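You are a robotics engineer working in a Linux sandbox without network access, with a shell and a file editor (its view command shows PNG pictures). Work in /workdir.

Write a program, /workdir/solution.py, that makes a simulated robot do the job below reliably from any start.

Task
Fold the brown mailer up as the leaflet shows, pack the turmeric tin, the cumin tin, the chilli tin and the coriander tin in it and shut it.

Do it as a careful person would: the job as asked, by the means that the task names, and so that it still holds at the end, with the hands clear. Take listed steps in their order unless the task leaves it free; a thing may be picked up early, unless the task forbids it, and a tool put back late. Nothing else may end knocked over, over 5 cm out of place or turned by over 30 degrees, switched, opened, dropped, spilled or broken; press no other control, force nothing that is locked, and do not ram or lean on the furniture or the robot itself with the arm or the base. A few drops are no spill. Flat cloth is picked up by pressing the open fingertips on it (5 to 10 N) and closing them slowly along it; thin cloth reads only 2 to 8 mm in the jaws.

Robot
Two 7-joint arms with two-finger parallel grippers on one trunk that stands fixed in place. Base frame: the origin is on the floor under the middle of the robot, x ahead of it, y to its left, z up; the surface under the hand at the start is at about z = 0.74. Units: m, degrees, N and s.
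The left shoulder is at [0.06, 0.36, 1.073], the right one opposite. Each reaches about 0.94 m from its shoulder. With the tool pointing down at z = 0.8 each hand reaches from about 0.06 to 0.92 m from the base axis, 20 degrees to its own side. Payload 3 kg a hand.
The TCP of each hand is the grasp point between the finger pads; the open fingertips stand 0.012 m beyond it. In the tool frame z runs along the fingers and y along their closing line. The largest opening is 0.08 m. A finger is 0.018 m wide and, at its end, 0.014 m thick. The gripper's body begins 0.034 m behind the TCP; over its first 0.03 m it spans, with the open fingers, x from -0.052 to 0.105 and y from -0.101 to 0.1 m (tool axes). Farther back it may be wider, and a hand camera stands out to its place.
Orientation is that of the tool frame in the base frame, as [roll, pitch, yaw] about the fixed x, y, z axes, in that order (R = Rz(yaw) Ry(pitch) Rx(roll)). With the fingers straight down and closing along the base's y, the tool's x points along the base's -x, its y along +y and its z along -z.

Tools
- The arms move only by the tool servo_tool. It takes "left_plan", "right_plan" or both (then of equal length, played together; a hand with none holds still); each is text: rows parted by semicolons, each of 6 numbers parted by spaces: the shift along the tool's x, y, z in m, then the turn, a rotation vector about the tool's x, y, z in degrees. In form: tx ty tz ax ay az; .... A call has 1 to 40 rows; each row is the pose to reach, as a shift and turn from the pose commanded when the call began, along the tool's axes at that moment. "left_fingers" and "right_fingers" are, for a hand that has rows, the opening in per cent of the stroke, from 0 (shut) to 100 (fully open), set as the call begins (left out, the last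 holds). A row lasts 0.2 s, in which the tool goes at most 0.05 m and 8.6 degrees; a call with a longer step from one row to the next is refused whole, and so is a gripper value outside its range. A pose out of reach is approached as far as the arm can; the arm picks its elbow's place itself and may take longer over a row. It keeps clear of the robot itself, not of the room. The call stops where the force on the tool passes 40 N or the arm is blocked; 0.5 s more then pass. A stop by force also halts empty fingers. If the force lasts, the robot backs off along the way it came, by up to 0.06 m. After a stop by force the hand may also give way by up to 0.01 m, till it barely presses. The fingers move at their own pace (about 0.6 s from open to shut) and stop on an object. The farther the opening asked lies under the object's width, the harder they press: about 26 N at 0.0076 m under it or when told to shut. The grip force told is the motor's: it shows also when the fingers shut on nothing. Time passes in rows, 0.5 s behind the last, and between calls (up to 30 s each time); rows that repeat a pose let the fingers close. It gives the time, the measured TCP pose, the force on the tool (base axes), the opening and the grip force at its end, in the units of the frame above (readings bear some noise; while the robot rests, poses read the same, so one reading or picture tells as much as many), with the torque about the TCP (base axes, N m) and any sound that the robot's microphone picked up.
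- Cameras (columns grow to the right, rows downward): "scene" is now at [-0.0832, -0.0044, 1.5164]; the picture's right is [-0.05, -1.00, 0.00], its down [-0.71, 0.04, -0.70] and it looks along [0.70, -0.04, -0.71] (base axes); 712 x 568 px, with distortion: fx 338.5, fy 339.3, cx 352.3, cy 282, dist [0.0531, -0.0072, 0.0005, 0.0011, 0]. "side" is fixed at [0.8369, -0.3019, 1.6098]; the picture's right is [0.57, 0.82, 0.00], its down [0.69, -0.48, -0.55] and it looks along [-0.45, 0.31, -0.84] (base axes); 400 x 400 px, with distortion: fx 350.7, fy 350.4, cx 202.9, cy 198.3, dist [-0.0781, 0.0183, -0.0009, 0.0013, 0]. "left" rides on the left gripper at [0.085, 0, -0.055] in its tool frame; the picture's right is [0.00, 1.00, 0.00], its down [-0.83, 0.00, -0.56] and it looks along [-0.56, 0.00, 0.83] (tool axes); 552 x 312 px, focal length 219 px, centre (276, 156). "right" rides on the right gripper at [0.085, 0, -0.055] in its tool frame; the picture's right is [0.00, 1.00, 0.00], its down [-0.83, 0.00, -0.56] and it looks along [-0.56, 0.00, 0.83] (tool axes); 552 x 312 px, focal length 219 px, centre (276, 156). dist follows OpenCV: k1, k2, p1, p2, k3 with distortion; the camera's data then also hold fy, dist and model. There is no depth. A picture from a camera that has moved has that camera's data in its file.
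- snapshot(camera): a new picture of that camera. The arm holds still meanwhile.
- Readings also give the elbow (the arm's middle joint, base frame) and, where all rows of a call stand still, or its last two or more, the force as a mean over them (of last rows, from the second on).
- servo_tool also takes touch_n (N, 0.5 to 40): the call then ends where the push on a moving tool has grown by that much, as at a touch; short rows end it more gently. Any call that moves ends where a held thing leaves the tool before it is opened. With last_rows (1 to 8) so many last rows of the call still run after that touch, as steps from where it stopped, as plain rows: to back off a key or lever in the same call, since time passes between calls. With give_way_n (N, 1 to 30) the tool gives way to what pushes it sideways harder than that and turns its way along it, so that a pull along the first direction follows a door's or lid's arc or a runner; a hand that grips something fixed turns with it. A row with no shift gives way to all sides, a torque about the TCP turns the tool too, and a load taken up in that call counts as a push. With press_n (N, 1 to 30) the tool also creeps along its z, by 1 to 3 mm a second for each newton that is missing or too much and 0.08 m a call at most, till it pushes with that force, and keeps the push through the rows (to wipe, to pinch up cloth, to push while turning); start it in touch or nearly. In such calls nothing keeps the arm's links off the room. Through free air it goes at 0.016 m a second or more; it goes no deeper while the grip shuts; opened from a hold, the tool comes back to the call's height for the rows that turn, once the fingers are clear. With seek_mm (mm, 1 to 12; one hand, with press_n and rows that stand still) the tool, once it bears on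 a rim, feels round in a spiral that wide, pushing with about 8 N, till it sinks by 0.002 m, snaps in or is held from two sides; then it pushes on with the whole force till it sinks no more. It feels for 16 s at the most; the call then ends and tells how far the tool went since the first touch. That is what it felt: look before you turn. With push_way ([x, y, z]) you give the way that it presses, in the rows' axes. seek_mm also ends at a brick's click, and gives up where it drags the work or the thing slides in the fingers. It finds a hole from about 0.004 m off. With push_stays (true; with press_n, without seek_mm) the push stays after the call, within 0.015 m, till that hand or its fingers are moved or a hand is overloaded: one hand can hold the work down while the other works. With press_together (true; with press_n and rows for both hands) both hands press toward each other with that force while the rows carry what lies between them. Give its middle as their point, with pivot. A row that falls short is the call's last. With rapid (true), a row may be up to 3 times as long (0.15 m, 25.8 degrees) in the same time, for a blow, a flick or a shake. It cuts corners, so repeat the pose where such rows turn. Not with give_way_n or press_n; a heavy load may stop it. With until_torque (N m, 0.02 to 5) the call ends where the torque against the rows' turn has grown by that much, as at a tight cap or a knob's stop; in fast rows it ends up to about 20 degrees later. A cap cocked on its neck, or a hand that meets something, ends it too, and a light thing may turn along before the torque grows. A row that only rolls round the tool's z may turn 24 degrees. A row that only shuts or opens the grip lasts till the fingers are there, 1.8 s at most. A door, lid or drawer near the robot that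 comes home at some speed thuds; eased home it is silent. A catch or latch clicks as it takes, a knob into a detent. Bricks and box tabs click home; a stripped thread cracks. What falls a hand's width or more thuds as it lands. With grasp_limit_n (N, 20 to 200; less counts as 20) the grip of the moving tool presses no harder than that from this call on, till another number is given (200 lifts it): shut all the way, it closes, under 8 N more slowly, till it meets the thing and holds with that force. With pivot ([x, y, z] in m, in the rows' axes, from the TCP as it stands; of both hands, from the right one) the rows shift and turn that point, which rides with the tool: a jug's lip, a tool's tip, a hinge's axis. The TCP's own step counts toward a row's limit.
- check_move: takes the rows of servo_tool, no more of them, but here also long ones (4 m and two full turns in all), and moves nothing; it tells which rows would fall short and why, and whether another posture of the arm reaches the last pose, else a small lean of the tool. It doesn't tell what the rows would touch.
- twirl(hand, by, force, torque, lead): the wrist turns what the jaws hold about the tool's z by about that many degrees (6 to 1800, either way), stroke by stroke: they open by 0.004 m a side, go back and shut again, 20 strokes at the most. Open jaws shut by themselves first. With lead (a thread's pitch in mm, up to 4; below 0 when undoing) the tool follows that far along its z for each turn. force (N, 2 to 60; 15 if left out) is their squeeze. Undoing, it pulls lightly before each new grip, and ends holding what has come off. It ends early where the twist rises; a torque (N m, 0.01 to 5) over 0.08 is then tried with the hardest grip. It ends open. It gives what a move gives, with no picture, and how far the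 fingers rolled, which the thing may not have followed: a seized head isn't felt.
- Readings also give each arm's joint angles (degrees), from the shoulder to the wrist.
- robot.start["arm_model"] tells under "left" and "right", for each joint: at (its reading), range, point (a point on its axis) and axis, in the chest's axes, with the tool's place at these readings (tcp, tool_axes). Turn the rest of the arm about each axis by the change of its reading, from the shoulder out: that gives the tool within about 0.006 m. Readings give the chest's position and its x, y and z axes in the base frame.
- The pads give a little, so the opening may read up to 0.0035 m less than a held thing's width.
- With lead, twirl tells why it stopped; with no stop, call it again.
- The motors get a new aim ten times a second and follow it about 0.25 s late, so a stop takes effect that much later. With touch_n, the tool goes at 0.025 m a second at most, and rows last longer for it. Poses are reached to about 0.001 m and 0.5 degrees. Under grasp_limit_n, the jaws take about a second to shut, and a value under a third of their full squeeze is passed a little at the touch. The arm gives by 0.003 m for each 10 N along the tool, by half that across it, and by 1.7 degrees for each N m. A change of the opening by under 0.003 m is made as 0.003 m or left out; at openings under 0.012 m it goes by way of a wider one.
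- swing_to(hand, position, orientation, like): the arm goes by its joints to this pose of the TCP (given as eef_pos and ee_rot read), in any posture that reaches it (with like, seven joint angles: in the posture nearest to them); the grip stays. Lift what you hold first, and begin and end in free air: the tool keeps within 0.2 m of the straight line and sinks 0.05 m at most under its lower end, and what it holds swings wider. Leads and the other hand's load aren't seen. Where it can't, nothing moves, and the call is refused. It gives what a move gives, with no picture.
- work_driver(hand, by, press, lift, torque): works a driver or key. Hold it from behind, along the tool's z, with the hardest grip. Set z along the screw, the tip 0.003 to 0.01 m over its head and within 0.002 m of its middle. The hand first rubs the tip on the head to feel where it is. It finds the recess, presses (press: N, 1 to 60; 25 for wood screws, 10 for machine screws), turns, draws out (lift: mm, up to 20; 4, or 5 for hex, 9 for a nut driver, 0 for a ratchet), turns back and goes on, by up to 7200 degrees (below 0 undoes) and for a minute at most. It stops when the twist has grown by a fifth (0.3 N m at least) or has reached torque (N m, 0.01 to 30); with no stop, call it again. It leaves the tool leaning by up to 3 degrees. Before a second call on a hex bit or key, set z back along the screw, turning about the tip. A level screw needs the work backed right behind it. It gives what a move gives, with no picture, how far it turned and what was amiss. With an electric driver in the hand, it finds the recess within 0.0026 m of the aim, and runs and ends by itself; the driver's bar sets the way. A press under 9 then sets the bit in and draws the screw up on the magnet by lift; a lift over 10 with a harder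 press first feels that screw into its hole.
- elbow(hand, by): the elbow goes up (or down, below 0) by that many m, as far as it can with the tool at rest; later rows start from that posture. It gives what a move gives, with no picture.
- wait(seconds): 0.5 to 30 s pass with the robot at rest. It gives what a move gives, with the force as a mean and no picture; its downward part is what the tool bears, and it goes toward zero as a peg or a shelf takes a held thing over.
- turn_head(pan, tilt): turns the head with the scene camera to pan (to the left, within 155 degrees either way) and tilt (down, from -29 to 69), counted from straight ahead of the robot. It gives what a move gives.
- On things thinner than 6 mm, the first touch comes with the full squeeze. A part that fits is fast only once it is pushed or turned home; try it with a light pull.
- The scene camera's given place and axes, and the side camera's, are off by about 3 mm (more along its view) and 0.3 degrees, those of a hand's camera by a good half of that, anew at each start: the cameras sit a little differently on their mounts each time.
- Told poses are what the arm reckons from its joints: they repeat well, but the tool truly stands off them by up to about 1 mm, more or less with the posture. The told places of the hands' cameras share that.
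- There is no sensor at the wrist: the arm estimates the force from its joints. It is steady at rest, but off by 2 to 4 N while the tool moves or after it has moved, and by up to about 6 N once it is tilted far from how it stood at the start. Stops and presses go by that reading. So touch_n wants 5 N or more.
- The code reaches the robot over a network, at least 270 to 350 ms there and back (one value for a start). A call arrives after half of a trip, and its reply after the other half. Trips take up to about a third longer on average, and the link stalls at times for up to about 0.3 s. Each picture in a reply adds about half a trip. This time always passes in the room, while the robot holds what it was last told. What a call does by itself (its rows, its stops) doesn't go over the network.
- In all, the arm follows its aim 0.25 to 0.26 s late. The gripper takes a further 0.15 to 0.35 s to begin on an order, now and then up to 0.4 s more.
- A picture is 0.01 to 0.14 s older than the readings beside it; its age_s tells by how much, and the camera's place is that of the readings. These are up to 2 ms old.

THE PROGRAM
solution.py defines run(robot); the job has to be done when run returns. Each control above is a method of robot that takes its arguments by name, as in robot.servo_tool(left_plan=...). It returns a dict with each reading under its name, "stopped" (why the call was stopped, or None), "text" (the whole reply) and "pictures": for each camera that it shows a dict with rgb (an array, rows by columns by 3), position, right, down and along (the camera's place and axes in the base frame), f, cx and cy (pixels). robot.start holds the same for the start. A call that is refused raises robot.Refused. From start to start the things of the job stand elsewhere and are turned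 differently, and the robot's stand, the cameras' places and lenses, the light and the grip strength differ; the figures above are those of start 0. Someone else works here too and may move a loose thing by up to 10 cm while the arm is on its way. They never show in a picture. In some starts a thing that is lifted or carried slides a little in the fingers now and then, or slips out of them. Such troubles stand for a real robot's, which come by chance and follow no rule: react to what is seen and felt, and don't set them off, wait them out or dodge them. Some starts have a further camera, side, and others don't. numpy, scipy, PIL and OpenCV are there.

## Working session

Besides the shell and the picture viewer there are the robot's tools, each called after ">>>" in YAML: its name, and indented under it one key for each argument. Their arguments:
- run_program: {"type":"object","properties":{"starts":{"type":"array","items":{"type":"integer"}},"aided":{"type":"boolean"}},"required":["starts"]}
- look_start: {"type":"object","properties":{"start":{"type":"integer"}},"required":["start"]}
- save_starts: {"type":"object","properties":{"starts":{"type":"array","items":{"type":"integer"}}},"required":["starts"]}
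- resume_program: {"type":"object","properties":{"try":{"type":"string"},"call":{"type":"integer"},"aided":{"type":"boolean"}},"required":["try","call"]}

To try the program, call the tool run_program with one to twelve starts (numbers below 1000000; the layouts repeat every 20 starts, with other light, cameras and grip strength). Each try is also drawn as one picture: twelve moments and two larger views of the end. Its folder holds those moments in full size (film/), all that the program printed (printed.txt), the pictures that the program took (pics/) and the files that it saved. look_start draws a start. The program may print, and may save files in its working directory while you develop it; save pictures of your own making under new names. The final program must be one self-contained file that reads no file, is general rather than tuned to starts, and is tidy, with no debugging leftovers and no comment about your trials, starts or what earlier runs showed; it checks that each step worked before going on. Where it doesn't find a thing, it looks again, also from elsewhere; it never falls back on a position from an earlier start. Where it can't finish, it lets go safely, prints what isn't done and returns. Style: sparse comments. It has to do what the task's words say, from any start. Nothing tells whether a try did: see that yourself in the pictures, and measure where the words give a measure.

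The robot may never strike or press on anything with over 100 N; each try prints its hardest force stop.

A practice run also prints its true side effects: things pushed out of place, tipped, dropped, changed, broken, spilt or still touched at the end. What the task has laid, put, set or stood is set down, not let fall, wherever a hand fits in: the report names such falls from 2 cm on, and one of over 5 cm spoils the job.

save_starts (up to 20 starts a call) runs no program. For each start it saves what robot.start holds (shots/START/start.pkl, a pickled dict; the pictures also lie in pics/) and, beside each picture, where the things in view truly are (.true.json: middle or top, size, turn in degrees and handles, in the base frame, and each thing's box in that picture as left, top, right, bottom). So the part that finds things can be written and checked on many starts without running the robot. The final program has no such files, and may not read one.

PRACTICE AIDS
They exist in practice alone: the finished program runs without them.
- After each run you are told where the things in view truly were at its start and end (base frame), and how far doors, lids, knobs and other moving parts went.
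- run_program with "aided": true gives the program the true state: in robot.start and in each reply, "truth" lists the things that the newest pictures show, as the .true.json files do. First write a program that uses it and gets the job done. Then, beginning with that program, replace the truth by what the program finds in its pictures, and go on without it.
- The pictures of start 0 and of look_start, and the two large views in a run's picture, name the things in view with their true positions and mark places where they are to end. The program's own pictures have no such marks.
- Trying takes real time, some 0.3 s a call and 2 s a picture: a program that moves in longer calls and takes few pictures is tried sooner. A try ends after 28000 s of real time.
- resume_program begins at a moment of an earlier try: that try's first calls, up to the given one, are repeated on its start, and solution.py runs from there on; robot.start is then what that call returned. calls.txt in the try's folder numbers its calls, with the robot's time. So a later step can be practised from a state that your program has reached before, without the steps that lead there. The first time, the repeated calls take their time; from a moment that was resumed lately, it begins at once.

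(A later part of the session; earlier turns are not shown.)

```bash
cd /workdir; ls; ls src dev; wc -l src/*
```

```text
dev
pics
runs
shots
solution.py
src
start0
dev:
b.py
card.py
d1.py
d2.py
dry.py
e1.py
exp061.py
grid.py
kin.py
last.sh
lg.sh
lib0.py
mk.sh
s1.py
s2.py
show.py
util.py

src:
a_core.py
b_truth.py
c_steps.py
z_dev.py
  184 src/a_core.py
   20 src/b_truth.py
  522 src/c_steps.py
   88 src/z_dev.py
  814 total
```

```bash
cd /workdir; cat src/a_core.py src/b_truth.py src/z_dev.py; cat dev/b.py dev/last.sh dev/lg.sh
```

```text
"""Folds the mailer, packs the four tins and shuts the lid.

Lengths are in mm and angles in degrees. The mailer's frame has its origin on the table under
the middle of the base: u runs toward the lid, v sideways (toward the hand in question), z up.
"""
import cv2
import numpy as np
from numpy.linalg import inv, norm
from scipy.spatial.transform import Rotation

L, R = 1, -1
NAME = {L: 'left', R: 'right'}
TABLE = 740.0
TIP = 12.4
HALF = 1.3
ELBOW_UP = np.array([12, 3, -3, 144, 1, 33, -35.0])
ELBOW_OUT = np.array([-68, 25, 75, 141, -38, 40, -8.0])


class Trouble(Exception):
    """A step did not go as planned."""


def sin(a):
    return np.sin(np.radians(a))


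def cos(a):
    return np.cos(np.radians(a))


def rot(axis, angle):
    return Rotation.from_euler(axis, angle, degrees=True).as_matrix()


def rigid(shift, turn=np.eye(3)):
    pose = np.eye(4)
    pose[:3, :3], pose[:3, 3] = turn, shift
    return pose


def on_table(x, y, yaw=0):
    return rigid([x, y, TABLE], rot('z', yaw))


def heading(frame):
    return np.degrees(np.arctan2(frame[1, 0], frame[0, 0]))


def raised(pose, height):
    return rigid([0, 0, height]) @ pose


WORLD = on_table(0, 0)
DOWN = rot('y', 180)


def split(s, pose):
    """A hand's pose as place, lean and yaw; the yaw is unwrapped within the wrist's range."""
    turn = pose[:3, :3] @ DOWN.T
    lean = np.cross([0, 0, 1], turn[:, 2])
    lean *= np.arctan2(norm(lean), turn[2, 2]) / max(norm(lean), 1e-9)
    yaw = heading(Rotation.from_rotvec(-lean).as_matrix() @ turn)
    return np.r_[pose[:3, 3], np.degrees(lean[:2]), (130 - s * yaw) % 360 - 130]


def join(s, q):
    lean = Rotation.from_rotvec([q[3], q[4], 0], degrees=True).as_matrix()
    return rigid(q[:3], lean @ rot('z', -s * q[5]) @ DOWN)


class Arms:
    """Both arms, moved along lists of poses."""

    def __init__(self, robot):
        self.robot, self.reply = robot, robot.start
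        self.aim = {s: self.pose(s) for s in NAME}
        self.box = WORLD
        self.clicks = 0

    def pose(self, s):
        turn = Rotation.from_euler('xyz', self.reply[NAME[s] + '_ee_rot'], degrees=True)
        return rigid(np.array(self.reply[NAME[s] + '_eef_pos']) * 1000, turn.as_matrix())

    def width(self, s):
        return self.reply[NAME[s] + '_width'] * 1000

    def tip_height(self, s):
        return self.pose(s)[2, 3] - TABLE - TIP

    def at(self, s, u, v, z, out=0, back=0, yaw=0, tip=(0, 0), frame=None):
        """The pose that puts a point of the fingertips' plane at (u, v, z).

        The hand leans out to its own side and back toward the lid. At yaw 0 its camera is toward
        the robot, at 90 outward; tip is then (toward the camera, toward the lid).
        """
        turn = rot('x', -s * out) @ rot('y', back) @ rot('z', -s * yaw) @ DOWN
        place = np.array([u, s * v, z]) - turn @ [tip[0], s * tip[1], TIP]
        return (self.box if frame is None else frame) @ rigid(place, turn)

    def shifted(self, s, u=0, v=0, z=0, pose=None):
        return rigid(self.box[:3, :3] @ [u, s * v, z]) @ (self.aim[s] if pose is None else pose)

    def over(self, s, goal, height):
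        """A way to the goal that crosses no lower than this height of the TCP."""
        return [raised(p, max(0, TABLE + height - p[2, 3])) for p in (self.aim[s], goal)] + [goal]

    def rows(self, s, way, speed, turn):
        rows, here = [], split(s, self.aim[s])
        for pose in way if isinstance(way, list) else [way]:
            step = split(s, pose) - here
            seconds = max(norm(step[:3]) / speed, (norm(step[3:5]) + abs(step[5])) / turn)
            count = max(1, int(np.ceil(seconds / 0.2 - 1e-6)))
            rows += [join(s, here + step * (i + 1) / count) for i in range(count)]
            here = here + step
        return rows

    def plan(self, s, rows):
        steps = [inv(self.aim[s]) @ pose for pose in rows]
        steps = [[*d[:3, 3] / 1000, *Rotation.from_matrix(d[:3, :3]).as_rotvec(True)] for d in steps]
        return '; '.join(' '.join(f'{x:.5f}' for x in step) for step in steps)

    def call(self, tool, **arguments):
        try:
            reply = getattr(self.robot, tool)(**arguments)
        except self.robot.Refused as refusal:
            raise Trouble(f'a move was refused ({refusal})')
        self.reply = {**self.reply, **reply}
        self.clicks += str(reply.get('heard')).count('click')
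        return reply

    def move(self, ways, speed=150, turn=40, grip=None, hold=0, soft=False, **options):
        """Plays the ways together. A stop raises Trouble or, if soft, gives False."""
        rows = {s: self.rows(s, way, speed, turn) for s, way in ways.items()}
        count = max(map(len, rows.values())) + hold
        rows = {s: way + way[-1:] * (count - len(way)) for s, way in rows.items()}
        fingers = {NAME[s] + '_fingers': width / 0.8 for s, width in (grip or {}).items()}
        for first in range(0, count, 40):
            part = {s: way[first:first + 40] for s, way in rows.items()}
            plans = {NAME[s] + '_plan': self.plan(s, way) for s, way in part.items()}
            reply = self.call('servo_tool', **plans, **fingers, **options)
            self.aim.update({s: way[-1] for s, way in part.items()})
            short = [s for s in rows if NAME[s] + ' hand out of reach' in reply['text']]
            if not (reply['stopped'] or short):
                continue
            meant = dict(self.aim)
            self.aim.update({s: self.pose(s) for s in (NAME if reply['stopped'] else short)})
            if soft:
                return False
            if short or 'held thing left' not in reply['stopped']:
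                raise Trouble(reply['stopped'] or 'a pose was out of reach')
            # Card that slides off a finger stops the call too; go on from the nearest row.
            near = min(range(first, min(count, first + 40)), key=lambda i: sum(
                norm((rows[s][i] - self.aim[s])[:3, 3]) for s in rows))
            meant.update({s: way[near:] for s, way in rows.items()})
            return self.move(meant, speed, turn, grip, **options)
        return True

    def go(self, s, way, speed=150, grip=None, **options):
        return self.move({s: way}, speed, grip=None if grip is None else {s: grip}, **options)

    def jaws(self, s, width, hold=4):
        self.go(s, self.aim[s], grip=width, hold=hold)

    def wait(self, seconds):
        self.call('wait', seconds=seconds)

    def settle(self, s, posture):
        """Brings a drifted elbow back, in stages so that the hand stays where it is."""
        place = (self.aim[s][:3, 3] / 1000).tolist()
        turn = Rotation.from_matrix(self.aim[s][:3, :3]).as_euler('xyz', degrees=True).tolist()
        joints = np.array(self.reply[NAME[s] + '_joint angles'])
        stages = int((abs(posture - joints)[:3].max() + 25) // 35)
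        for i in range(stages):
            like = joints + (posture - joints) * (i + 1) / stages
            self.call('swing_to', hand=NAME[s], position=place, orientation=turn, like=like.tolist())
            if self.reply['stopped']:
                self.aim = {s: self.pose(s) for s in NAME}
                raise Trouble(self.reply['stopped'])

    def snapshot(self, camera):
        return self.call('snapshot', camera=camera)['pictures'][camera]


class Sight(Arms):
    """dev stand-in: takes the pictures, but believes the truth"""
    def views(self, cams=('scene', 'left', 'right')):
        return [self.snapshot(c) for c in cams]
    def look(self):
        self.views(); self.box = true_box(self); self.angle = dict(TRUE)
    def fit_cameras(self, views): pass
    def survey(self):
        self.look(); p = self.views(['scene'])[0]
        X, Y = np.meshgrid(np.arange(440, 200, -1.), np.arange(-450, 400, 4.), indexing='ij')
        d = np.stack([X, Y, X * 0 + 740], -1) - np.array(p['position']) * 1000
        z = d @ p['along']; x = d @ p['right'] / z; y = d @ p['down'] / z; r = x * x + y * y; g = 1 + r * (p['dist'][0] + r * p['dist'][1])
        o = cv2.remap(np.ascontiguousarray(p['rgb'][..., 1]), (p['cx'] + p['f'] * x * g).astype('f'), (p['cy'] + p['fy'] * y * g).astype('f'), 1)
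        g = np.median(o.astype(float), axis=1); self.edge = 440 - np.argmax(g[:-6] - g[6:]) - 3; log('edge', self.edge)
    def find_tins(self):
        self.views(); self.tins = {k: v[:2] for k, v in TRUE_TINS.items()}
    def tin_below(self, s, name):
        self.views([NAME[s]]); return TRUE_TINS[name][:2]




# ---- dev layer ----
import json, sys, functools
LOG = open('log.txt', 'w'); REC = open('rec.jsonl', 'w')
def log(*a): print(*a, file=LOG, flush=True)
np.set_printoptions(precision=1, suppress=True, linewidth=200)
SHORT = {'front wall': 'front', 'back wall': 'back', 'lid': 'lid', 'tuck flap': 'tuck'}
for _s in 'left', 'right':
    SHORT.update({f'{_s} {k}': _s[0] + v for k, v in {'front ear': 'fe', 'back ear': 'be', 'outer wall': 'ow', 'wall top': 'wt', 'inner wall': 'iw', 'lid wing': 'lw'}.items()})
TRUE = {k: 0. for k in SHORT.values()}; TRUE_TINS = {}; THINGS = {}; FRESH = {}; SHOWN = dict(TRUE); DEV = dict(n=0, pic=0, f=0, depth=0, fine=set(), box=None)
PIV = {'': (0, 0), 'left outer wall': (0, 93.24), 'right outer wall': (0, -93.24), 'front wall': (-54.2, 0), 'back wall': (54.2, 0)}
def note(o):
    now = {t['name'].replace('brown mailer', '').strip(): t for t in o.get('truth', [])}
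    THINGS.update(now)
    for k, t in now.items():
        FRESH[k] = DEV['n']
        if k in SHORT: TRUE[SHORT[k]] = t['now']
        if k.endswith(' tin'):
            p = np.array(t['centre']) * 1000; TRUE_TINS[k[:-4]] = p
def true_box(job):
    if '' not in THINGS: return job.box
    t = THINGS['']; ks = [k for k in PIV if FRESH.get(k, -9) >= FRESH[''] - 3]
    a = np.array([PIV[k] for k in ks]) @ [1, 1j]; c = np.array([THINGS[k].get('pivot', t['centre'])[:2] for k in ks]) @ [1000, 1000j]
    w = t['yaw'] + 90
    if len(ks) > 2: w = np.clip(np.degrees(np.angle(((c - c.mean()) * (a - a.mean()).conj()).sum())), w - .5, w + .5)
    p = c.mean() - np.exp(1j * np.radians(w)) * a.mean()
    return on_table(p.real, p.imag, w)
def xyw(F): return np.r_[F[:2, 3], heading(F)]
def changes():
    out = ' '.join(f'{k}={v:.0f}' + ('?' if FRESH.get([a for a in SHORT if SHORT[a] == k][0], 0) < DEV['n'] - 3 else '') for k, v in TRUE.items() if abs(v - SHOWN[k]) > 2.5)
    SHOWN.update({k: v for k, v in TRUE.items() if abs(v - SHOWN[k]) > 2.5}); return out
def where():
    f = sys._getframe(2); out = []
    while f:
        if f.f_code.co_name in STEPS or f.f_code.co_name in ('rock',): out.append(f'{f.f_code.co_name}+{f.f_lineno - f.f_code.co_firstlineno}')
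        f = f.f_back
    return out
_call = Arms.call
def call(self, tool, **a):
    DEV['n'] += 1; o = _call(self, tool, **a); note(o); w = where()
    F = {s: np.array(self.reply[NAME[s] + '_force']) for s in NAME}; DEV['f'] = max(DEV['f'], *map(norm, F.values()))
    if tool == 'snapshot':
        DEV['pic'] += 1
        print(json.dumps(dict(pic=DEV['pic'], n=DEV['n'], cam=a['camera'], where=w, box=xyw(true_box(self)).tolist(), tilt=THINGS.get('', {}).get('tilt'), prior=xyw(self.box).tolist(), angle=TRUE, tins={k: v.tolist() for k, v in TRUE_TINS.items()},
            reply={k: v for k, v in self.reply.items() if k.startswith(('left', 'right'))}), default=lambda x: np.array(x).tolist()), file=REC, flush=True)
    bad = o.get('stopped') or 'out of reach' in o['text']
    if tool != 'snapshot' and (bad or o.get('heard') or (w and any(x.split('+')[0] in DEV['fine'] for x in w))):
        hs = [s for s in NAME if NAME[s] + '_plan' in a]; tab = ''
        if any('lock_side' in x for x in w) and hs and THINGS:
            q = np.cumsum([TRUE[NAME[hs[0]][0] + k] for k in ('ow', 'wt', 'iw')])
            tab = 'tab %.1f %.1f tip %.1f' % (93.24 + np.dot([55.15, 6.7, 56.1], cos(q)), 1.3 + np.dot([55.15, 6.7, 56.1], sin(q)), self.tip_height(hs[0]))
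        log(f'   [{DEV["n"]}]', w[0] if w else '', *[f'{NAME[s][0]} F{np.round(F[s]).astype(int)} w{self.width(s):.1f}' for s in hs], tab, changes(), (o['stopped'] or '')[:110], 'SHORT' if 'out of reach' in o['text'] else '', o.get('heard') or '')
    return o
Arms.call = call
STEPS = 'grab park_tins pack calibrate drag_to_edge raise_front take_front carry let_go bend_back raise_back fold_front_ear fold_back_ear roll_side prop_lid leave_lid lock_side take_tuck fold_wing leave_wing crease_tuck pin_box shut_lid'.split()
QUIET = 'let_go leave_lid grab carry calibrate'.split()
def state(job):
    return {k: v for k, v in vars(job).items() if k not in ('robot', 'reply')}
def traced(name, fn):
    @functools.wraps(fn)
    def inner(self, *a, **k):
        import pickle
        n0 = DEV['n']; pickle.dump((state(self), TRUE, TRUE_TINS), open(f'state{n0}.pkl', 'wb')); DEV['f'] = 0
        try: return fn(self, *a, **k)
        finally:
            e = xyw(inv(self.box) @ true_box(self)); c = changes(); off = abs(e).max() > 1.4 and FRESH.get('', 0) >= DEV['n'] - 3
            if name not in QUIET or c or off:
                log(f'{n0}', name, *[NAME[x][0] if isinstance(x, int) and not isinstance(x, bool) and x in NAME else x for x in a[:1]], f't{self.reply["time"]:.0f}', f'F{DEV["f"]:.0f}' if DEV['f'] > 20 else '', f'off{e}' if off else '', c)
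    return inner
for _n in STEPS:
    if hasattr(Job, _n): setattr(Job, _n, traced(_n, getattr(Job, _n)))
def resume(robot, blob, n):
    import pickle, base64
    st, tr, tt = pickle.loads(base64.b64decode(blob)); job = Job(robot); vars(job).update(st); TRUE.update(tr); SHOWN.update(tr); TRUE_TINS.update(tt); DEV['n'] = n; note(robot.start)
    return job
_print = print
def finish(job):
    try: job.views()
    except Exception: pass
    log('END', xyw(true_box(job)), ' '.join(f'{k}={v:.0f}' for k, v in TRUE.items()), {k[:3]: np.round((inv(true_box(job)) @ [*p, 1])[:3]).astype(int).tolist() for k, p in TRUE_TINS.items()})
_work = Job.work
def work(self):
    note(self.reply)
    try: _work(self)
    except Trouble as t: log('TROUBLE', t); raise
    finally: finish(self)
Job.work = work
#!/usr/bin/env python3
"""b.py truth|sight|final [fine=a,b] [RUN CALL  (body of the resumed main on stdin; j is the job)]"""
import sys,glob,base64,textwrap
a=sys.argv[1:]; mode=a.pop(0); rd=lambda f:open('/workdir/src/'+f).read()
src=rd('a_core.py')+rd('b_truth.py' if mode=='truth' else 'b_sight.py')+rd('c_steps.py')
if mode!='final':
    src+=rd('z_dev.py')
    if a and a[0].startswith('fine='): src+=f"DEV['fine']=set({a.pop(0)[5:].split(',')})\n"
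    if a:
        d=glob.glob(f'/workdir/runs/{a[0]}*')[0]; blob=base64.b64encode(open(f'{d}/state{a[1]}.pkl','rb').read())
        src+=f"def run(robot):\n    j=resume(robot,{blob},{a[1]})\n    try:\n"+textwrap.indent(sys.stdin.read(),' '*8)+"    except Trouble as t: log('TROUBLE',t)\n    finish(j)\n"
compile(src,'s','exec'); open('/workdir/solution.py','w').write(src)
#!/bin/bash
# last N pictures of the last run, full frames
python3 - "$@" <<'P'
import glob,cv2,numpy as np,sys,os
r=max(glob.glob('/workdir/runs/*'),key=os.path.getmtime)
a=sys.argv[1:]; n=int(a[0]); fs=sorted(glob.glob(r+'/pics/*.png'))
if a[1:]: fs=[f for f in fs if any(k in os.path.basename(f) for k in a[1:])]
ims=[]
for f in fs[-n:]:
    im=cv2.imread(f)
    if 'scene' in f: im=im[170:430,180:540]
    elif 'side' not in f: im=im[::-1,::-1]
    im=cv2.resize(im,(int(im.shape[1]*330/im.shape[0]),330),interpolation=cv2.INTER_CUBIC); cv2.putText(im,os.path.basename(f)[:-4],(3,14),0,0.5,(0,0,255),1); ims.append(im)
rows=[[]]
for im in ims:
    if sum(i.shape[1] for i in rows[-1])+im.shape[1]>1760: rows.append([])
    rows[-1].append(im)
rows=[np.hstack(x) for x in rows]; W=max(x.shape[1] for x in rows)
cv2.imwrite('/workdir/pics/a.png',np.vstack([np.pad(x,((0,0),(0,W-x.shape[1]),(0,0))) for x in rows]))
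P
#!/bin/bash
for d in $(ls -d /workdir/runs/*/ | tail -${1:-1}); do echo "== $(basename $d)"; cut -c1-330 $d/log.txt | sed 's/  */ /g; s/\[ /[/g; s/stopped in row//' | awk '{ if ($0 ~ /^ /) printf "\n%s",$0; else printf " | %s",$0 } END{print ""}'; tail -2 $d/printed.txt; done
```

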